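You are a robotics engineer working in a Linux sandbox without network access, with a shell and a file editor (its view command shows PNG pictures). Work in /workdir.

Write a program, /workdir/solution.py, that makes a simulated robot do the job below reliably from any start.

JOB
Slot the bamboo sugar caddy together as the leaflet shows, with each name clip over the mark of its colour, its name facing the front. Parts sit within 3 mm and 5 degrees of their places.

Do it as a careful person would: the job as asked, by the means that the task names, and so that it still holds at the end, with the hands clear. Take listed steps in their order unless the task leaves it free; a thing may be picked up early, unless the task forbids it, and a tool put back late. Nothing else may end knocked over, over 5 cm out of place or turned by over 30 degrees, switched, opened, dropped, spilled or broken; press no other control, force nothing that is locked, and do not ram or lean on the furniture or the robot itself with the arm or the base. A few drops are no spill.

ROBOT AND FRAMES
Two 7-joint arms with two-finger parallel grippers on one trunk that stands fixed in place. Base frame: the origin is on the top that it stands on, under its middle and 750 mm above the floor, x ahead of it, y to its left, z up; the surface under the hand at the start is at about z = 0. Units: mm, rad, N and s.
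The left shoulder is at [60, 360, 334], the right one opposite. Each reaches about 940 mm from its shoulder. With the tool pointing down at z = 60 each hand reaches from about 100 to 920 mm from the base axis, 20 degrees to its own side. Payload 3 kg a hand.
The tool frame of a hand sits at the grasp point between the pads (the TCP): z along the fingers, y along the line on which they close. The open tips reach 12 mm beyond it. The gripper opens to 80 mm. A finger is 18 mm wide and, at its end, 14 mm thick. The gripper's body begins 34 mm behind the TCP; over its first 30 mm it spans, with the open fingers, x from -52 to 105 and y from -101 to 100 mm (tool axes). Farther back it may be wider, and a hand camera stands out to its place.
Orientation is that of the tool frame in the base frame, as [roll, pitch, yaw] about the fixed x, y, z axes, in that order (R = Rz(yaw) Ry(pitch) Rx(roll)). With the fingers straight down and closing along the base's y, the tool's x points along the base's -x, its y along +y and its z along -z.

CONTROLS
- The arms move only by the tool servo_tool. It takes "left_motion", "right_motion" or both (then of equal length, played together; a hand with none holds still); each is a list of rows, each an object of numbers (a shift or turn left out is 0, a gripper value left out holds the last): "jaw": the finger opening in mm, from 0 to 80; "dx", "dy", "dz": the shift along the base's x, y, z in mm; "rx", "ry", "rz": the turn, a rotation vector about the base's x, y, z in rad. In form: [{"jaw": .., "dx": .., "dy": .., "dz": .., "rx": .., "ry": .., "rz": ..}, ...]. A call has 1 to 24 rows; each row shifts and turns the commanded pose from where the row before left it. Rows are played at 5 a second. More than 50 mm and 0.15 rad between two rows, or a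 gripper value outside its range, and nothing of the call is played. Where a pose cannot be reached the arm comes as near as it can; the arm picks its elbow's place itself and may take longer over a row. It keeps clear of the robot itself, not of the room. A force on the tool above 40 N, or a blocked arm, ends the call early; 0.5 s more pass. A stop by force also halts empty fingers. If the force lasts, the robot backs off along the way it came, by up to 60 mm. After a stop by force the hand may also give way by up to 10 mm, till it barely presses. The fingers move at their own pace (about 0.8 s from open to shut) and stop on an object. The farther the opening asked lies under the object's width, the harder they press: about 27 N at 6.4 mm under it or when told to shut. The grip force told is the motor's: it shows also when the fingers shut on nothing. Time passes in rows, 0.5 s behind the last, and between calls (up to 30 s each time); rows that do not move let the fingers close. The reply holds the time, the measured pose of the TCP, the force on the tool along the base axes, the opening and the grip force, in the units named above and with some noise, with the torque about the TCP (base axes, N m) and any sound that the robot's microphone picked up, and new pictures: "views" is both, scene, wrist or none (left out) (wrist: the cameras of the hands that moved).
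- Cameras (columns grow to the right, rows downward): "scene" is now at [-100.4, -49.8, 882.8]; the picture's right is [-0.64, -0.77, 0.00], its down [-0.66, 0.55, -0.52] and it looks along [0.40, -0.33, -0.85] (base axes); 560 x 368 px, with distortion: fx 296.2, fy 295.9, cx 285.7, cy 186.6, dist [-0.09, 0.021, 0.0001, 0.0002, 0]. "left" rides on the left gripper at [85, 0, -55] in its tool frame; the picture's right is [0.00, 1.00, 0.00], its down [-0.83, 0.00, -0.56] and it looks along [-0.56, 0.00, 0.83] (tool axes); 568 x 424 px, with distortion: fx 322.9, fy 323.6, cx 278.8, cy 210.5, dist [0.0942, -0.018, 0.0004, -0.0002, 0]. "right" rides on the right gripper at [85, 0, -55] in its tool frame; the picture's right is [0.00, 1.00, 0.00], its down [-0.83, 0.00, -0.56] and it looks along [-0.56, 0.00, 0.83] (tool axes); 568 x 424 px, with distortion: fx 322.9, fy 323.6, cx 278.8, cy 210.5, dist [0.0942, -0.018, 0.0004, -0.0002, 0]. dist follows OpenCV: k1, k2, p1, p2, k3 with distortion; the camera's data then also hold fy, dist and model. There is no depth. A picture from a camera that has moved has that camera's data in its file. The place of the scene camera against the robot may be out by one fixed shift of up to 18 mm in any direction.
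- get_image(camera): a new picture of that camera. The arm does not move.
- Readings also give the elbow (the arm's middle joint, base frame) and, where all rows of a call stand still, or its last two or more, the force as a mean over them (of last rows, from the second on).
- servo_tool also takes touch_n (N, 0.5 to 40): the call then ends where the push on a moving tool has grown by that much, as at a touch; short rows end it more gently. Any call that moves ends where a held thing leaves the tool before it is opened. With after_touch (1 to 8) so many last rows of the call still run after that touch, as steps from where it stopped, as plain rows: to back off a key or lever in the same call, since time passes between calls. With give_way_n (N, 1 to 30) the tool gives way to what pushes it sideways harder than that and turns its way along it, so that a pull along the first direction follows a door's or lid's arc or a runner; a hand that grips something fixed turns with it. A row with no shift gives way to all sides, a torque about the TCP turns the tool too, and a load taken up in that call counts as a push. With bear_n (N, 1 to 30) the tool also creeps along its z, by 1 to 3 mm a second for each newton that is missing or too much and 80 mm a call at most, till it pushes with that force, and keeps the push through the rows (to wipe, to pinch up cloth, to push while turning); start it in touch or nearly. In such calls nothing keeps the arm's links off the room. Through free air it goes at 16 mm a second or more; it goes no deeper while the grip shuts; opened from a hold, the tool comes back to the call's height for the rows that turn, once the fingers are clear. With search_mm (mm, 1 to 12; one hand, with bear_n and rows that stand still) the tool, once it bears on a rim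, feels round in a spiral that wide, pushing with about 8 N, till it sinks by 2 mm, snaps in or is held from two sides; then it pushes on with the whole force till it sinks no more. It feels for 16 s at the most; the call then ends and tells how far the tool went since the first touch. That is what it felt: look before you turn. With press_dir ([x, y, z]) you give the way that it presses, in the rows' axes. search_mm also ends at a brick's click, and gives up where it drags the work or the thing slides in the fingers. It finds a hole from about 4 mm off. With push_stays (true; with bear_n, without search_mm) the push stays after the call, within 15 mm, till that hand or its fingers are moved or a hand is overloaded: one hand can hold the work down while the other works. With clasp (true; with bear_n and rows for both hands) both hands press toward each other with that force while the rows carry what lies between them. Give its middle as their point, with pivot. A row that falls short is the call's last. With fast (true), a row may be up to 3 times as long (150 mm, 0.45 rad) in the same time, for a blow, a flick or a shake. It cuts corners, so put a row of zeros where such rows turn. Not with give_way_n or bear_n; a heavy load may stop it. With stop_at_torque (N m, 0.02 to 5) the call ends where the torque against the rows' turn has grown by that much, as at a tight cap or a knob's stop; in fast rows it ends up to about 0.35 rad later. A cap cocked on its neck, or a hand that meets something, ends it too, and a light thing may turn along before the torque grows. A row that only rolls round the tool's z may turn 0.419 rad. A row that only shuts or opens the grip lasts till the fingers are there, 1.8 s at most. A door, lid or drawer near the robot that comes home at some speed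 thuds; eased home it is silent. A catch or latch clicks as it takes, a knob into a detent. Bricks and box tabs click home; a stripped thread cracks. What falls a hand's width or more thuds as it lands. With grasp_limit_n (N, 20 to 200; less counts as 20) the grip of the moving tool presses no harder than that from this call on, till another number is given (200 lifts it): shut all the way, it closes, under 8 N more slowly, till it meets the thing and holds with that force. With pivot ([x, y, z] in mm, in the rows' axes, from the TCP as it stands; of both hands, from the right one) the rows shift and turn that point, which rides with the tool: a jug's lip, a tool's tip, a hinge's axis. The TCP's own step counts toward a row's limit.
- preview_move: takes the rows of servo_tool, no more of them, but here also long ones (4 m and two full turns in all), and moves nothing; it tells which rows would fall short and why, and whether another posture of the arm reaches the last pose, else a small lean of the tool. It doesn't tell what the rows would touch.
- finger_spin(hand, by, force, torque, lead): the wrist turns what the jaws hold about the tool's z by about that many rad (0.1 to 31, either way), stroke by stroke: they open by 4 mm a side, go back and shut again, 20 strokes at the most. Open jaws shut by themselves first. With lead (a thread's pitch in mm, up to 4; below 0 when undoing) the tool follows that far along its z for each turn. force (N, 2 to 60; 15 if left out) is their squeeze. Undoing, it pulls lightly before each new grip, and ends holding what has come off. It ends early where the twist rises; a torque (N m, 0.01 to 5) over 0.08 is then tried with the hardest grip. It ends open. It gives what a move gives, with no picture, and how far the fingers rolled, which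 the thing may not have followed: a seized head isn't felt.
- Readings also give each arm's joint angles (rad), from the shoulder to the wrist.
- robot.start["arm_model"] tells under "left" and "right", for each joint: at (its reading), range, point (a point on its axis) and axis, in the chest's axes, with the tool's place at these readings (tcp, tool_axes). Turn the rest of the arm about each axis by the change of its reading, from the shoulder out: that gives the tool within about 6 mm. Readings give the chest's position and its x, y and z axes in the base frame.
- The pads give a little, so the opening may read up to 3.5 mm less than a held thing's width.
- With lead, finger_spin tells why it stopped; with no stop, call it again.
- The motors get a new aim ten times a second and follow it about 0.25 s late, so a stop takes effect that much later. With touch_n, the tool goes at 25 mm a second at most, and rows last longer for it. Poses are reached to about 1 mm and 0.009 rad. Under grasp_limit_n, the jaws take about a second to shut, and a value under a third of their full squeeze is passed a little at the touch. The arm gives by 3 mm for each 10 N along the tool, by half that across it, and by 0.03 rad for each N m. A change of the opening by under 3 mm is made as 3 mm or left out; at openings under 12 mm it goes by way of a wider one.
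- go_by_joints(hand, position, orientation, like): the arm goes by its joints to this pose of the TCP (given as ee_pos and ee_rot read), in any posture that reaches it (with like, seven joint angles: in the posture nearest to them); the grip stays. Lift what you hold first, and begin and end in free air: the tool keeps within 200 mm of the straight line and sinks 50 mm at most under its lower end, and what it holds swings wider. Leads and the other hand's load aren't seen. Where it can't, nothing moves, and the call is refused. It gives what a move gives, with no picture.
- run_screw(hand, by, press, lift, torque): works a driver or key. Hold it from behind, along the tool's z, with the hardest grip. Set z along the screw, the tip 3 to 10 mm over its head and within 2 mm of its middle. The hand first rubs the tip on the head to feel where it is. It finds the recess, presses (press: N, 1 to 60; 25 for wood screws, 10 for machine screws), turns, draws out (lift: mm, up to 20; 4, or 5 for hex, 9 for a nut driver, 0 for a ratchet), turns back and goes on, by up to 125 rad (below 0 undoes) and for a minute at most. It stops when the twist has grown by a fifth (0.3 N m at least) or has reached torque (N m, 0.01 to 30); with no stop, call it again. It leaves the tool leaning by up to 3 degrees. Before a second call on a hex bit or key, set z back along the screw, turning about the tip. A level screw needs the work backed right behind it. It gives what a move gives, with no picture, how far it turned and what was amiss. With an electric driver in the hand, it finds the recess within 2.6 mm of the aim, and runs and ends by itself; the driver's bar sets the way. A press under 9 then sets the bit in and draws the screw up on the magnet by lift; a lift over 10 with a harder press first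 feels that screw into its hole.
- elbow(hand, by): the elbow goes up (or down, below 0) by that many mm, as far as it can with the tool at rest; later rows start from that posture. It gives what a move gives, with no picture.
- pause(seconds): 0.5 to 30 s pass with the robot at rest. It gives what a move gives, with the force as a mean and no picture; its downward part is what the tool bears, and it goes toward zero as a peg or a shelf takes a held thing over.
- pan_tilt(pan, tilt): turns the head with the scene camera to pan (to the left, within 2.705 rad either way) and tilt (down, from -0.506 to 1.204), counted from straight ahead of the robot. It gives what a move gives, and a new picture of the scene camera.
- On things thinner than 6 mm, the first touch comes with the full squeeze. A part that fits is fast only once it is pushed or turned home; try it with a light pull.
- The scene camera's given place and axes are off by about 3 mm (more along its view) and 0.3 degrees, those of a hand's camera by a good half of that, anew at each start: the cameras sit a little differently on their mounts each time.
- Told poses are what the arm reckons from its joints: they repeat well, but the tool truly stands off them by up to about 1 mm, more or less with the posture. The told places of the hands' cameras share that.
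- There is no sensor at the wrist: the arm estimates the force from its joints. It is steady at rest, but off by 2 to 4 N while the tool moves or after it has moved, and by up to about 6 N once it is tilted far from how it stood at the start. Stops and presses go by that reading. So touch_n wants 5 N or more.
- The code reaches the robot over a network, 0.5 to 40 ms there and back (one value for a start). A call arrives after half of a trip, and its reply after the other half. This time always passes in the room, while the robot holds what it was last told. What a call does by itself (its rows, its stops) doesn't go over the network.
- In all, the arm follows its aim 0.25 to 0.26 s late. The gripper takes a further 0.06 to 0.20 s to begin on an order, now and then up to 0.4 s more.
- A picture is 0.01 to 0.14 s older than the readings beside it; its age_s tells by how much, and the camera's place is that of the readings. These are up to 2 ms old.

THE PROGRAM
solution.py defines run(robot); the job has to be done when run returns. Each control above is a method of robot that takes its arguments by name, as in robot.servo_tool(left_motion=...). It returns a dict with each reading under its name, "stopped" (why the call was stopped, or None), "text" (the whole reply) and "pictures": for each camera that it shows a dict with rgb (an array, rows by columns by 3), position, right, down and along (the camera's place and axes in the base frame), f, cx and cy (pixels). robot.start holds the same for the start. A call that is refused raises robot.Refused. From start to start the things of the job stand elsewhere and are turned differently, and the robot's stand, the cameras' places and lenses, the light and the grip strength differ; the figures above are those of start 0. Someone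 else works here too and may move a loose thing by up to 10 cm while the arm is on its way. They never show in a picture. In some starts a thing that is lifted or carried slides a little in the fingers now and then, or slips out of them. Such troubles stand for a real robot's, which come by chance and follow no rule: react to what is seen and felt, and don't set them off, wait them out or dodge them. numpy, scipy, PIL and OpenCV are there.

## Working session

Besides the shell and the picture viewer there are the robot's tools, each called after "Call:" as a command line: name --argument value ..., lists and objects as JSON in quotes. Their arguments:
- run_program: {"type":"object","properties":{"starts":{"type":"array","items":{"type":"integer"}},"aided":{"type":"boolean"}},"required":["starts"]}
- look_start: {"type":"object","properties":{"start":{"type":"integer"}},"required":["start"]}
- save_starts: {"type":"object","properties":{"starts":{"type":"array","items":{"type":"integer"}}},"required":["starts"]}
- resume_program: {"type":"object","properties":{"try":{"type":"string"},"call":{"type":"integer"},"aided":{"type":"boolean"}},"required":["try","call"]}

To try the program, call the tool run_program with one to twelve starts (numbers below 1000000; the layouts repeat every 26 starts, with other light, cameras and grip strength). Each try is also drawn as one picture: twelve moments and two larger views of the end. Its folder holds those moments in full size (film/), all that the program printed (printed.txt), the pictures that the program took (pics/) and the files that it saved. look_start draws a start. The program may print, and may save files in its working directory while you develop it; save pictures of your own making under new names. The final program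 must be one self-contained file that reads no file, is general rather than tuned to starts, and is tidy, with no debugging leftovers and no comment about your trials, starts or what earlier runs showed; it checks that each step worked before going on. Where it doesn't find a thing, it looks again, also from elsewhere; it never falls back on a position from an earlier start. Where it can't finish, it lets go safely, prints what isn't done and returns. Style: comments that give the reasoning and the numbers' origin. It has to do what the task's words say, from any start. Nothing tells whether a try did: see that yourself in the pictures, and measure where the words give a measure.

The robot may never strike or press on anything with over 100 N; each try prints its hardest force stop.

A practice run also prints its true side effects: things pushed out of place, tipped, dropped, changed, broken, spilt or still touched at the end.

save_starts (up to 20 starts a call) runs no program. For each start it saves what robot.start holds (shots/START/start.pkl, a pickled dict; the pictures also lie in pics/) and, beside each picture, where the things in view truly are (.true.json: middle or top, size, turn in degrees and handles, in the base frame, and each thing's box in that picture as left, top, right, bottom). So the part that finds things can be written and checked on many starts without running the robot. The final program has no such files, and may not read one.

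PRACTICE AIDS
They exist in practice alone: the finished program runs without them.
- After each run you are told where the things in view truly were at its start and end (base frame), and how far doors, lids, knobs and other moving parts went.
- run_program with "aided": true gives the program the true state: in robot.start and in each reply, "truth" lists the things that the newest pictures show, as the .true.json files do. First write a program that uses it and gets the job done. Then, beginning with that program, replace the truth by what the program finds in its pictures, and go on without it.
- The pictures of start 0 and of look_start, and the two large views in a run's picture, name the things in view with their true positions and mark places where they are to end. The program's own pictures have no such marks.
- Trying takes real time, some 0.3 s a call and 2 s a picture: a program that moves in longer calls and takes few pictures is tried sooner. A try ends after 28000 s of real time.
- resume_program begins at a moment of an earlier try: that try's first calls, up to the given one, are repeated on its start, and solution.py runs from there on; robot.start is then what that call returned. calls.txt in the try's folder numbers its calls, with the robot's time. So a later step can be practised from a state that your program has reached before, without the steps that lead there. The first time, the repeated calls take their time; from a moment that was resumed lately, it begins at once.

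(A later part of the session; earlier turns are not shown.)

Call:
run_program --starts '[12]' --aided true

```text
start 12: the program ran to its end; ended at 272 s after 165 calls; force stops 0; side effects: none; picture: runs/009_start12/film.png
truly, at the start (base frame, mm): caddy base middle [363.0, -469.0, 84.0], turned 88.0 degrees; stepped fin middle [364.0, -739.0, 71.0], turned 178.0 degrees; stepped fin middle [366.0, -674.0, 71.0], turned 178.0 degrees; low cross wall middle [517.0, -184.0, 38.0], turned 88.0 degrees; middle cross wall middle [367.0, -179.0, 51.0], turned 88.0 degrees; high cross wall middle [287.0, -177.0, 63.0], turned 88.0 degrees; header sign middle [447.0, -182.0, 40.0], turned 88.0 degrees; name clip middle [528.0, -459.0, 39.0], turned 88.0 degrees; name clip middle [524.0, -599.0, 39.0], turned 88.0 degrees; name clip middle [530.0, -389.0, 39.0], turned 88.0 degrees; name clip middle [526.0, -529.0, 39.0], turned 88.0 degrees; wall holder middle [402.0, -180.0, 17.0], turned 88.0 degrees; long grey board middle [393.0, -470.0, 4.0], turned 88.0 degrees; clip rail middle [527.0, -494.0, 28.0], turned 88.0 degrees
truly, at the end (base frame, mm): caddy base middle [363.0, -468.0, 84.0], turned 89.0 degrees; stepped fin middle [361.0, -526.0, 69.0], turned 179.0 degrees; stepped fin middle [363.0, -468.0, 69.0], turned 179.0 degrees; stepped fin middle [364.0, -410.0, 69.0], turned 179.0 degrees; low cross wall middle [445.0, -471.0, 49.0], turned 89.0 degrees; middle cross wall middle [363.0, -468.0, 62.0], turned 89.0 degrees; high cross wall middle [281.0, -467.0, 74.0], turned -91.0 degrees; header sign middle [281.0, -467.0, 152.0], turned -91.0 degrees; name clip middle [528.0, -459.0, 39.0], turned 88.0 degrees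; name clip middle [524.0, -599.0, 39.0], turned 88.0 degrees; name clip middle [526.0, -529.0, 39.0], turned 88.0 degrees; long grey board middle [393.0, -470.0, 4.0], turned 88.0 degrees; clip rail middle [527.0, -494.0, 28.0], turned 88.0 degrees; fin holder middle [364.0, -740.0, 17.0], turned 88.0 degrees; wall holder middle [402.0, -180.0, 17.0], turned 88.0 degrees; leaflet middle [23.0, -708.0, 133.0], turned 86.0 degrees
Not done: the arm cannot reach it
calls 165 t 271.8 cpu 48
```

```bash
cd /workdir; cut -c1-200 runs/009_start12/log.txt | sed -n 1,75p
```

```text
  swing [ 387.5 -190.   337.8] [0.39, -0.21, -0.02, 2.26, 0.19, 1.63, 0.33] dq 0.02 rear 110
 view 1 call 4 t 6.7
  swing [ 387.5 -460.   337.8] [-0.15, -0.27, -0.07, 2.31, -0.13, 1.65, -0.18] dq 0.01 rear 102
 view 2 call 7 t 9.3
  swing [ 387.5 -730.   337.8] [-0.51, 0.1, -0.2, 1.92, -0.34, 1.57, -0.63] dq 0.01 rear 164
 view 3 call 10 t 12.5
   search caddy base [ 361.8 -469.     6.5] -1.9 [784, 784, 443, 443, 145] 5.4s
   search wall holder [ 401.1 -179.9    7.1] -1.9 [805, 803, 503, 503, 327] 6.5s
   search fin holder [ 363.1 -739.5    6.8] -1.9 [529, 266, 155, 154, 152] 5.1s
   search clip rail [ 526.3 -494.1    7.1] 88.2 [338, 337, 124, 116, 58] 4.0s
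  swing [ 609.7 -496.7  202.7] [-0.31, 0.26, 0.07, 2.06, -0.05, 0.92, -3.32] dq 0.01 rear 295
 view 4 call 13 t 39.8
   snap clip rail [-3. -4. -0.  0. -0.  0.]
   fit clip rail [-0.1  0.6 -1.2  0.   0.  -0.1] 0.69 of 595 [ 529.5 -497.3    6. ] 88.1 TRUE-est [3.3 2.6 2. ] yaw 88.0 tilt 0
  swing [ 530.6 -474.5  191.2] [-0.31, 0.03, 0.07, 2.44, -0.0, 0.67, -3.35] dq 0.02 rear 228
 view 5 call 16 t 42.5
   snap caddy base [ 4. -3.  0. -0.  0. -0.]
   fit caddy base [-0.7  0.5 -0.6 -0.  -0.  -0. ] 0.68 of 575 [ 365.  -471.6    5.9] -1.9 TRUE-est [-2.1  2.5  2.6] yaw 88.0 tilt 0
   clips [(array([135.2,  80.4,  30.4], dtype=float32), np.float32(0.55), np.float64(-29.0)), (array([34.1, 94.9, 60. ], dtype=float32), np.float32(0.41), np.float64(87.0)), (array([ 56. ,  91.8, 152.
   fit caddy base [-1.9  1.3 -0.8  0.  -0.  -0. ] 0.66 of 2856 [ 363.1 -470.2    5.1] -1.9 TRUE-est [-0.2  1.2  3.4] yaw 88.0 tilt 0
   fit wall holder [ 1.6 -1.4 -2.3  0.  -0.  -0. ] 0.80 of 1702 [ 402.6 -181.3    4.9] -1.9 TRUE-est [-0.7  1.3  3.1] yaw 88.0 tilt 0
   fit fin holder [ 1.1 -1.2 -1.2 -0.  -0.  -0. ] 0.71 of 1455 [ 364.1 -740.8    5.7] -1.9 TRUE-est [-0.2  1.8  2.3] yaw 88.0 tilt 0
   fit clip rail [ 1.4  2.2 -0.3  0.   0.   0. ] 0.64 of 2076 [ 527.4 -495.9    5.6] 88.1 TRUE-est [1.9 0.5 2.4] yaw 88.0 tilt 0
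   fit camera [-1.2  1.5  1.6  0.6 -0.3  1.2]
== plan fin 1 cost 1.6 fuss 1.4 short 0 [ 0.  0. 67.] [-0.4  0.  -0.9] [-0.9  0.   0.4] 0.0 0.5s
  swing [ 366.3 -675.8  259.1] [-0.1, -0.05, -0.59, 2.28, -0.29, 1.25, -0.51] dq 0.03 rear 157
 view 6 call 19 t 49.6
   fit fin holder [ 0.4  0.3 -0.4 -0.   0.   0.1] 0.78 of 594 [ 364.5 -740.4    5.3] -1.9 TRUE-est [-0.6  1.4  2.7] yaw 88.0 tilt 0
  move [ 366.7 -675.5  135.3] {'jaw': 21.0} err [-0.8 -0.1 -0.5] [0.1 0.  0.2] F [-1.4 -0.7 -0.7] w 21.5
 view 7 call 21 t 51.5
   fit fin holder [ 0.2  0.4  0.1 -0.  -0.  -0. ] 0.80 of 399 [ 364.8 -740.     5.4] -1.9 TRUE-est [-0.8  1.   2.6] yaw 88.0 tilt 0
   fit fin 1 [-0.7  0.  -0.2 -0.2 -0.  -0.1] 0.89 of 106 [ 366.2 -675.    23.2] -1.9 TRUE-est [-0.2  0.9  3.3] yaw 178.0 tilt 0
  move [ 366.2 -674.9   90.2] {'step': 5, 'touch': 7} err [0.7 0.2 0.1] [0. 0. 0.] F [-0.1  0.1 -0.4] w 21.5
  grip 0 4.8 F [-0.1  0.2 -0.2]
 view 8 call 24 t 55.9
   fit fin 1 [ 0.3  0.1 -0.9 -0.1  0.  -0. ] 0.80 of 42 [ 366.5 -674.9   22.3] -2.0 TRUE-est [-0.6  0.7  4.2] yaw 178.0 tilt 0
  move [ 366.2 -674.9  118.2] {'step': 7} err [ 0.9  0.3 -0. ] [0. 0. 0.] F [-1.   0.  -1.6] w 4.8
  move [ 366.2 -674.9  259.1] {'step': 30} err [0.4 0.8 0.3] [0. 0. 0.] F [-0.2  0.8 -2.2] w 4.8
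  swing [ 365.1 -412.3  259.1] [-0.06, -0.38, -0.09, 2.62, -0.07, 1.32, -0.06] dq 0.0 rear 108
 view 9 call 29 t 62.5
   fit caddy base [-0.4  0.4  0.8  0.   0.   0. ] 0.76 of 550 [ 363.8 -469.9    5.9] -1.9 TRUE-est [-0.8  0.8  2.6] yaw 88.0 tilt 0
   fit fin 1 [ 0.2  0.  -0.1 -0.1  0.8  0.1] 0.89 of 40 [ 364.6 -412.7  191.6] -1.8 TRUE-est [-1.2  0.4  3.9] yaw 178.0 tilt 0
  move [ 365.  -412.   112.9] {'step': 25} err [-0.4  0.  -0.3] [-0.  -0.  -0.1] F [-0.9  0.3  0.1] w 4.8
 view 10 call 31 t 65.0
   fit caddy base [-0.1  0.9 -0.5 -0.  -0.   0.1] 0.72 of 287 [ 363.7 -469.     5.4] -1.8 TRUE-est [-0.7 -0.   3.1] yaw 88.0 tilt 0
   fit fin 1 [ 0.1 -0.3 -0.2 -0.2  0.3  0.1] 0.90 of 45 [ 365.4 -412.1   44.3] -1.8 TRUE-est [-1.6 -0.1  4.2] yaw 178.0 tilt 1
  move [ 364.5 -411.1  104.7] {'step': 25} err [-0.4 -0.3 -0.4] [0.1 0.3 0. ] F [-0.4  0.3 -1.1] w 4.8
  move [ 364.5 -411.1   86.7] {'step': 4, 'touch': 10} err [ 0.6 -0.5  1.3] [0.  0.1 0. ] F [-0.4  0.2  5. ] w 4.8
  grip 17.0 16.8 F [-0.3 -0.1 -0.4]
  move [ 364.5 -411.1  131.7] {'step': 15} err [-0.2 -0.2 -0.5] [0.  0.1 0. ] F [-0.1  0.7 -1.9] w 16.8
 view 11 call 36 t 71.6
   fit caddy base [ 0.   0.3 -0.2 -0.  -0.  -0. ] 0.76 of 423 [ 363.8 -468.7    5.2] -1.9 TRUE-est [-0.7 -0.3  3.3] yaw 88.0 tilt 0
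   fit fin 1 [-0.2  0.3 -1.4 -0.   0.2  0. ] 0.83 of 100 [ 365.9 -410.9   18. ] -1.9 TRUE-est [-2.2 -0.2  6.5] yaw 178.0 tilt 0
  move [ 364.5 -411.1  259.1] {} err [-0.1 -0.3 -0.1] [0.  0.1 0. ] F [-0.5  1.2 -2. ] w 16.8
== plan fin 2 cost 0.9 fuss 0.6 short 0 [ 0.  0. 67.] [-0.3  0.  -1. ] [-1.   0.   0.3] 0.0 0.5s
  swing [ 364.8 -740.   259.2] [0.15, 0.03, -0.98, 2.22, -0.2, 1.11, -0.7] dq 0.18 rear 166
 view 12 call 40 t 77.3
   fit fin holder [-0.2 -0.4 -0.4 -0.   0.  -0.1] 0.80 of 438 [ 364.5 -740.4    5. ] -1.9 TRUE-est [-0.6  1.4  3. ] yaw 88.0 tilt 0
  move [ 364.5 -740.4  135. ] {'jaw': 21.0} err [-0.2  0.1 -0.2] [ 0. -0.  0.] F [ 0.9  1.  -0.7] w 20.8
 view 13 call 42 t 79.2
   fit fin holder [ 0.2  0.2  0.3 -0.  -0.   0.1] 0.82 of 368 [ 364.7 -740.3    5.3] -1.8 TRUE-est [-0.7  1.2  2.7] yaw 88.0 tilt 0
   fit fin 2 [ 0.2  0.  -0.1 -0.2 -0.  -0.1] 0.86 of 105 [ 364.9 -740.2   23.2] -1.9 TRUE-est [-0.9  1.   3.3] yaw 178.0 tilt 0
  move [ 364.9 -740.    90.2] {'step': 5, 'touch': 7} err [-0.6 -0.7  0.3] [-0.2 -0.  -0. ] F [-0.1  0.4 -0.8] w 20.8
  grip 0 4.8 F [ 0.   0.8 -0.7]
 view 14 call 45 t 83.6
   fit fin 2 [ 0.3 -0.5 -0.7 -0.  -0.5 -0.1] 0.83 of 40 [ 365.2 -740.8   22.5] -2.0 TRUE-est [-0.8  0.5  4. ] yaw 178.0 tilt 0
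  move [ 364.9 -740.   118.2] {'step': 7} err [-0.5 -0.1 -0.2] [-0.2 -0.1 -0. ] F [-0.9  0.7 -2.1] w 4.8
  move [ 364.9 -740.   259. ] {'step': 30} err [-1.2 -0.6  0.6] [-0.2 -0.1 -0. ] F [-0.5  0.4 -1.8] w 4.8
  swing [ 363.8 -468.7  259.2] [-0.57, -0.46, 0.27, 2.68, 0.03, 1.17, -0.33] dq 0.03 rear 85
 view 15 call 50 t 91.1
   fit caddy base [-0.  -0.1  0.5 -0.   0.  -0. ] 0.66 of 777 [ 363.7 -469.8    5.7] -1.9 TRUE-est [-0.7  0.8  2.8] yaw 88.0 tilt 0
   fit fin 2 [-0.5 -0.1  0.2 -0.1  0.8  0.2] 0.90 of 40 [ 363.8 -468.8  191.4] -1.7 TRUE-est [-1.2  0.6  3.1] yaw 178.0 tilt 0
  move [ 363.  -469.9  112.5] {'step': 25} err [ 0.2  0.7 -0.4] [ 0.   0.1 -0.2] F [-0.4 -0.2 -1.4] w 4.8
 view 16 call 52 t 93.6
   fit caddy base [ 0.1  0.3 -0.1 -0.  -0.   0.1] 0.43 of 363 [ 363.8 -469.5    5.6] -1.8 TRUE-est [-0.8  0.5  2.9] yaw 88.0 tilt 0
```

View /workdir/runs/009_start12/film.png

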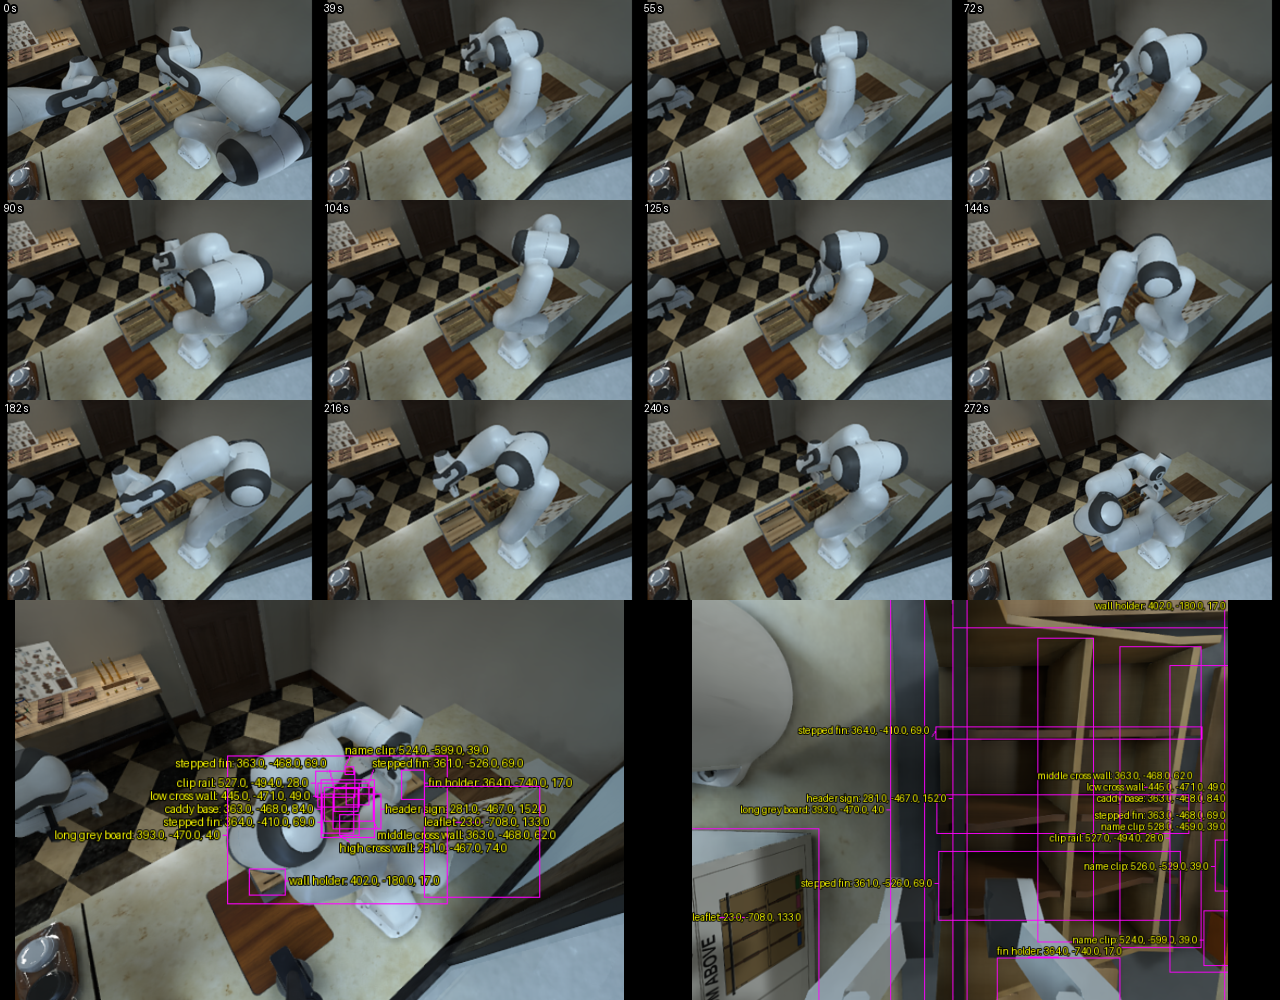

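```bash
cd /workdir; sed -n '/plan high/,$p' runs/009_start12/log.txt | grep -v "^ view" | cut -c1-150 | grep -v "step': 30\|step': 7\|step': 15\| {} " | sed 's/TRUE-est/T/'; grep clips runs/009_start12/log.txt | sed 's/, dtype=float32//g; s/array//g; s/np.float..//g'
```

```text
== plan high cross wall cost 5.7 fuss 1.4 short 0 [29.  0. 91.] [-0.4  0.  -0.9] [-0.9  0.   0.4] -90.0 2.4s
  swing [ 288.6 -148.6  271.9] [1.8, -0.68, -0.85, 2.62, -0.64, 1.5, -0.15] dq 0.08 rear 183
   fit wall holder [ 0.  -0.4  0.1 -0.  -0.   0. ] 0.86 of 731 [ 402.7 -180.8    5. ] -1.9 T [-0.7  0.8  3. ] yaw 88.0 tilt 0
  move [ 288.7 -148.   146. ] {'jaw': 21.0} err [-0.1 -0.4  0.3] [-0.  -0.1 -0.2] F [ 0.4 -0.4  0.4] w 20.8
   fit wall holder [-0.2  0.4 -0.1 -0.   0.   0. ] 0.84 of 310 [ 402.5 -180.4    4.9] -1.9 T [-0.5  0.3  3.1] yaw 88.0 tilt 0
   fit high cross wall [-0.  -0.1 -0.2 -0.1  0.   0. ] 0.87 of 85 [ 287.7 -176.6    9.7] 88.1 T [-0.4  0.5  3.3] yaw 88.0 tilt 0
  move [ 288.4 -147.6  100.7] {'step': 5, 'touch': 7} err [ 0.7 -0.2  0.6] [-0.1 -0.1 -0.1] F [-0.3  0.5 -0.1] w 20.8
  grip 0 4.8 F [-0.7  0.5  0.1]
   fit high cross wall [-0.  -0.8 -1.3  0.1 -0.1 -0. ] 0.87 of 42 [ 288.5 -176.6    8.4] 88.1 T [-0.3  0.4  4.6] yaw 88.0 tilt 0
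  swing [ 456.8 -319.2  537.9] [-0.02, -0.27, 0.05, 1.79, 0.12, 1.92, -0.03] dq 0.02 rear 154
  swing [ 281.1 -497.4  271.9] [-1.78, -1.09, 0.9, 2.76, 0.84, 1.76, 0.12] dq 0.02 rear 227
   snap caddy base [-1.   1.   0.  -0.   0.  -0.8]
   fit caddy base [ 0.4 -0.6  1.  -0.  -0.   0.2] 0.60 of 854 [ 363.3 -470.1    5.9] -2.0 T [-0.3  1.   2.6] yaw 88.0 tilt 0
   fit high cross wall [-0.1  0.2  1.4 -0.5 -0.6  0.1] 0.94 of 61 [ 281.7 -468.2  180.3] -91.5 T [ 1.3 -0.2  2.7] yaw -91.0 tilt 0
  move [ 279.6 -497.2  259.9] {'step': 25} err [-0.3 -0.2  0.1] [-0.1 -0.   0.3] F [-0.9  0.5 -0.6] w 4.8
   fit caddy base [-0.4  0.2 -0.2 -0.  -0.  -0.1] 0.60 of 841 [ 362.9 -469.8    5.7] -2.1 T [0.1 0.8 2.8] yaw 88.0 tilt 0
   fit high cross wall [ 0.  -0.4 -0.2 -0.1 -0.3  0.1] 0.95 of 56 [ 280.7 -467.5  168.8] -92.2 T [0.8 0.1 3.2] yaw -92.0 tilt 1
  move [ 279.2 -497.2  251.8] {'step': 25} err [ 0.2 -0.4  0. ] [-0.1  0.1  0. ] F [-0.3  0.6 -0.5] w 4.8
  move [ 279.2 -497.2  109.8] {'step': 4, 'touch': 10} err [0.2 0.3 2.9] [ 0.  -0.2  0. ] F [-1.5  2.1  3.8] w 4.8
  grip 17.0 16.8 F [-0.7  0.2 -0.7]
   fit caddy base [-0.3 -0.1  0.7  0.  -0.   0.1] 0.50 of 612 [ 362.6 -469.9    6.4] -2.0 T [-0.6  0.9  2.1] yaw 88.0 tilt 0
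   fit high cross wall [-0.   0.2 -0.7 -0.   0.2 -0.1] 0.97 of 74 [ 280.9 -467.1   21.4] -92.1 T [-0.   0.   2.6] yaw -92.0 tilt 1
== plan middle cross wall cost 6.3 fuss 0.0 short 0 [29.  0. 71.] [ 0.  0. -1.] [-1.  0.  0.] 90.0 4.3s
  swing [ 368.4 -150.2  253.4] [0.61, -0.43, -0.01, 2.73, -0.01, 0.84, -0.94] dq 0.01 rear 67
   fit wall holder [ 0.4 -0.7  0.7 -0.  -0.   0.4] 0.87 of 395 [ 402.9 -180.1    5.5] -1.9 T [-0.9  0.1  2.5] yaw 88.0 tilt 0
  move [ 368.9 -150.   126.5] {'jaw': 21.0} err [-0.8 -0.   0.2] [-0.  -0.1  0.1] F [0.7 0.6 0.4] w 20.8
   fit wall holder [ 0.   0.4 -0.3 -0.  -0.   0. ] 0.89 of 285 [ 402.9 -179.8    5.3] -1.9 T [-0.9 -0.3  2.7] yaw 88.0 tilt 0
   fit middle cross wall [ 0.2  0.1 -0.1 -0.1 -0.  -0. ] 0.83 of 83 [ 367.8 -178.4   10.1] 88.1 T [-0.6  0.7  3.4] yaw 88.0 tilt 0
  move [ 368.6 -149.4   81.2] {'step': 5, 'touch': 7} err [0.8 0.4 0.7] [-0.  -0.1  0.1] F [ 0.2  1.1 -0.5] w 20.8
  grip 0 4.8 F [ 0.1  1.  -0.2]
   fit middle cross wall [-0.1 -0.7  0.2 -0.  -0.2  0. ] 0.70 of 41 [ 368.5 -178.5   10.3] 88.1 T [-0.3  1.3  3.2] yaw 88.0 tilt 0
  swing [ 363.6 -440.9  253.4] [0.62, -0.98, -0.91, 2.83, -0.79, 1.18, -1.18] dq 0.03 rear 8
   fit caddy base [-0.1  0.6 -0.4 -0.  -0.   0.1] 0.62 of 645 [ 362.5 -469.3    6. ] -1.9 T [-0.5  0.3  2.5] yaw 88.0 tilt 0
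   fit middle cross wall [-0.2 -0.9  0.1 -0.5 -0.6 -0.1] 0.80 of 53 [ 363.1 -471.   182.1] 87.9 T [0.4 0.7 2.4] yaw 88.0 tilt 0
  move [ 363.3 -438.5  185.1] {'step': 25} err [-0.9 -0.1  0.6] [-0.  -0.3 -0.2] F [-0.7 -0.8 -1.3] w 4.5
   fit caddy base [ 0.   0.2  0.6 -0.   0.  -0. ] 0.59 of 587 [ 362.5 -469.1    6.6] -1.9 T [-0.5  0.1  1.9] yaw 88.0 tilt 0
   fit middle cross wall [-0.1 -0.7  0.7 -0.3 -0.3  0. ] 0.79 of 55 [ 362.4 -469.1  115.2] 88.3 T [0.5 1.2 2.3] yaw 88.0 tilt 1
  move [ 363.  -437.9  176.7] {'step': 25} err [-0.  -0.3 -0. ] [-0.  -0.2 -0.2] F [-1.4  0.2 -0.7] w 4.5
   STOP stopped in row 23 (right hand): the force on the tool changed by as much as was asked; the commanded pose now lies on the row's line, as far a
  move [ 363.  -437.9   89.7] {'step': 4, 'touch': 10} err [ 0.9 -1.   2.9] [ 0.1 -0.4 -0.1] F [ 0.9  1.3 -0.9] w 4.5
  grip 17.0 16.5 F [ 0.6  1.2 -0.9]
   fit caddy base [-0.1  0.3 -0.3 -0.   0.   0.1] 0.56 of 534 [ 362.5 -468.8    6.2] -1.8 T [-0.5 -0.2  2.3] yaw 88.0 tilt 0
   fit middle cross wall [-0.8  0.1  0.1 -0.   0.1 -0. ] 0.98 of 83 [ 363.3 -470.3   21.9] 88.3 T [1.5 1.2 2.6] yaw 88.0 tilt 1
== plan low cross wall cost 0.8 fuss 0.0 short 0 [-29.   0.  46.] [ 0.  0. -1.] [-1.  0.  0.] 90.0 2.6s
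  swing [ 516.9 -212.5  228.3] [0.11, -0.05, 0.21, 2.43, 0.02, 0.77, -1.24] dq 0.05 rear 194
   fit wall holder [-0.4 -0.1 -0.1 -0.  -0.  -0.1] 0.89 of 380 [ 403.5 -180.9    5.2] -1.9 T [-1.5  0.8  2.8] yaw 88.0 tilt 0
  move [ 517.5 -213.8  101.2] {'jaw': 21.0} err [-0.4  0.3 -0.3] [-0.  -0.1 -0. ] F [-1.1  0.6  0.1] w 20.5
   fit wall holder [-0.2 -0.3  0.4 -0.  -0.  -0. ] 0.90 of 253 [ 403.3 -181.2    5.6] -2.0 T [-1.4  1.2  2.4] yaw 88.0 tilt 0
   fit low cross wall [-0.  -0.1 -0.1 -0.2 -0.   0. ] 0.89 of 111 [ 518.3 -185.1   10.5] 88.1 T [1.1 1.2 2.5] yaw 88.0 tilt 0
  move [ 517.2 -214.1   56.5] {'step': 5, 'touch': 7} err [ 0.1  0.1 -0.3] [-0.2 -0.1 -0. ] F [-0.1  0.1  0.3] w 20.5
  grip 0 4.5 F [-0.1  0.   0.3]
   fit low cross wall [-0.3 -0.2 -0.4 -0.1 -0.1  0. ] 0.86 of 49 [ 518.5 -185.4   10.1] 88.1 T [1.4 1.4 2.9] yaw 88.0 tilt 0
  swing [ 443.5 -500.3  228.3] [-0.28, -0.26, -0.07, 2.65, -0.03, 0.75, -1.87] dq 0.03 rear 127
   snap caddy base [ 1. -2. -0. -0. -0. -0.]
   fit caddy base [-0.4  0.5  0.1 -0.   0.  -0.1] 0.55 of 801 [ 363.  -470.3    6.4] -1.8 T [-1.   1.2  2.1] yaw 88.0 tilt 0
   fit low cross wall [-0.2 -0.2  0.7 -0.2  0.4  0. ] 0.72 of 49 [ 445.9 -470.9  182.7] 88.2 T [1.7 0.8 2.4] yaw 88.0 tilt 0
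  move [ 444.  -501.6  129.6] {'step': 25} err [-0.2 -0.1 -0.5] [-0.1  0.2 -0.1] F [0.6 0.9 0.5] w 4.5
   fit caddy base [-0.2  0.6 -0.3 -0.   0.  -0.1] 0.52 of 351 [ 362.9 -468.7    6.1] -2.3 T [-0.9 -0.4  2.4] yaw 88.0 tilt 0
   fit low cross wall [-0.2 -0.3  0.4 -0.2 -0.1  0. ] 0.73 of 49 [ 444.9 -473.4   84.2] 88.3 T [2.3 1.  1.8] yaw 88.0 tilt 1
  move [ 443.4 -500.4  120.9] {'step': 25} err [0.2 0.3 0.3] [-0.   0.1 -0.1] F [-0.9  0.4 -1. ] w 4.5
   STOP stopped in row 8 (right hand): the force on the tool changed by as much as was asked; the commanded pose now lies on the row's line, as far al
  move [ 443.4 -500.4   63.9] {'step': 4, 'touch': 10} err [ 0.8 -0.7 35.2] [ 0.5 -0.3 -0.5] F [ 2.8 -0.5  0.2] w 4.5
  grip 17.0 16.5 F [-0.2  0.9  0.8]
   fit caddy base [ 0.4  0.5  0.2 -0.   0.   0.3] 0.51 of 551 [ 363.3 -468.2    6.3] -2.1 T [-0.3  0.2  2.2] yaw 89.0 tilt 0
   fit low cross wall [-0.1 -0.3 -4.   0.   0.1  0.3] 0.45 of 106 [ 445.8 -471.1   50.1] 88.0 T [  0.1   0.8 -26.1] yaw 89.0 tilt 0
== plan header sign cost 7.8 fuss 1.4 short 0 [ 0.  0. 44.] [-0.4  0.  -0.9] [-0.9  0.   0.4] -90.0 1.7s
  swing [ 448.3 -182.7  226.3] [0.77, -0.08, -0.21, 2.43, -0.41, 1.07, -0.73] dq 0.01 rear 168
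   fit wall holder [-0.3  0.2 -0.7  0.  -0.   0.1] 0.82 of 362 [ 403.  -181.     4.9] -1.9 T [-1.   0.9  3.1] yaw 88.0 tilt 0
  move [ 448.  -182.5   98.9] {'jaw': 21.0} err [ 0.2 -0.3  0.3] [-0.   0.   0.1] F [0.6 0.9 1.4] w 20.5
   fit wall holder [ 0.2  0.2  0.3 -0.  -0.   0. ] 0.89 of 126 [ 403.2 -180.8    5.3] -1.9 T [-1.3  0.8  2.7] yaw 88.0 tilt 0
   fit header sign [-0.   0.2 -0.1 -0.1 -0.  -0. ] 0.85 of 76 [ 448.  -182.3   10.2] 88.1 T [0.2 0.9 2.8] yaw 88.0 tilt 0
  move [ 447.9 -182.3   54.2] {'step': 5, 'touch': 7} err [ 0.4 -0.4  0.3] [-0.1  0.   0.1] F [1.2 0.9 0.7] w 20.5
  grip 0 4.5 F [0.8 1.  1. ]
   fit header sign [ 0.  -0.5  3.6  0.   2.1  0.1] 0.76 of 44 [ 448.5 -182.3   13.7] 88.2 T [-0.7  1.5 -0.8] yaw 88.0 tilt 0
  swing [ 281.3 -465.2  226.3] [-1.68, -1.17, 1.0, 2.88, 0.99, 1.73, 0.15] dq 0.03 rear 203
   fit caddy base [ 1.  -0.  -1.2 -0.   0.   0.3] 0.52 of 998 [ 363.3 -469.2    5. ] -1.4 T [-0.3  1.2  3.5] yaw 89.0 tilt 0
   fit header sign [-0.   0.7 -3.4 -0.  -1.1 -0.2] 0.76 of 45 [ 282.1 -465.2  181.9] -91.8 T [ 0.2 -0.2  3.2] yaw -92.0 tilt 0
  move [ 280.7 -466.2  212.1] {'step': 25} err [ 0.2 -0.2 -0. ] [ 0.1 -0.1 -0.1] F [ 0.   0.5 -0.3] w 4.5
   fit caddy base [ 0.  -0.   0.1 -0.  -0.   0. ] 0.50 of 948 [ 363.3 -469.2    5.1] -1.4 T [-0.3  1.2  3.4] yaw 89.0 tilt 0
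   fit header sign [ 0.  -0.  -0.5  0.   0.3  0.1] 0.78 of 44 [ 281.4 -467.4  167.5] -91.2 T [-0.5 -0.4  3.5] yaw -91.0 tilt 1
  move [ 280.8 -466.   204.7] {'step': 25} err [ 0.1 -0.1  0.1] [ 0.  -0.3 -0.2] F [ 0.   0.3 -0.1] w 4.5
   STOP stopped in row 13 (right hand): the force on the tool changed by as much as was asked; the commanded pose now lies on the row's line, as far a
  move [ 280.8 -466.   163.7] {'step': 4, 'touch': 10} err [ 0.4 -0.2  2.5] [-0.   0.2 -0.2] F [-0.4  1.4 -0.6] w 4.5
  grip 17.0 16.5 F [-0.6  1.6 -1. ]
   fit caddy base [ 0.1  0.1 -0.1 -0.  -0.   0. ] 0.53 of 1110 [ 363.4 -469.2    5. ] -1.3 T [-0.4  1.2  3.5] yaw 89.0 tilt 0
   fit header sign [ 0.   0.2  0.3 -0.   0.  -0.1] 0.81 of 76 [ 282.1 -467.3  121.8] -91.3 T [-0.4 -1.   3.2] yaw -91.0 tilt 0
end fin 1 [ 0.2 -0.1 -3.2 -0.1  0.3  0. ]
end fin 2 [ 0.9  0.5 -2.1 -0.1 -1.  -0.1]
end fin 3 [-0.   0.7  2.4  0.2  2.1 -0.2]
end high cross wall [ 0.   0.3 -1.  -0.1 -0.  -0.1]
end middle cross wall [-1.5 -0.9 -0.3 -0.1 -0.3  0.1]
end low cross wall [ 0.  -0.6 27.9 -0.2  0.2  0.1]
end header sign [-0.   0.7 -0.2  0.1  0.3  0. ]
   clips [(([135.2,  80.4,  30.4]), (0.55), (-29.0)), (([34.1, 94.9, 60. ]), (0.41), (87.0)), (([ 56. ,  91.8, 152.9]), (0.49), (-87.0)), (([154.1, 107.3, 148.2]), (0.31), (29.0))] marks [([16.8, 36.1, 65. ]), ([74.6, 43.6, 14.3]), ([75.1, 39. , 56.4]), ([20.6, 48.7, 27.9])]
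```

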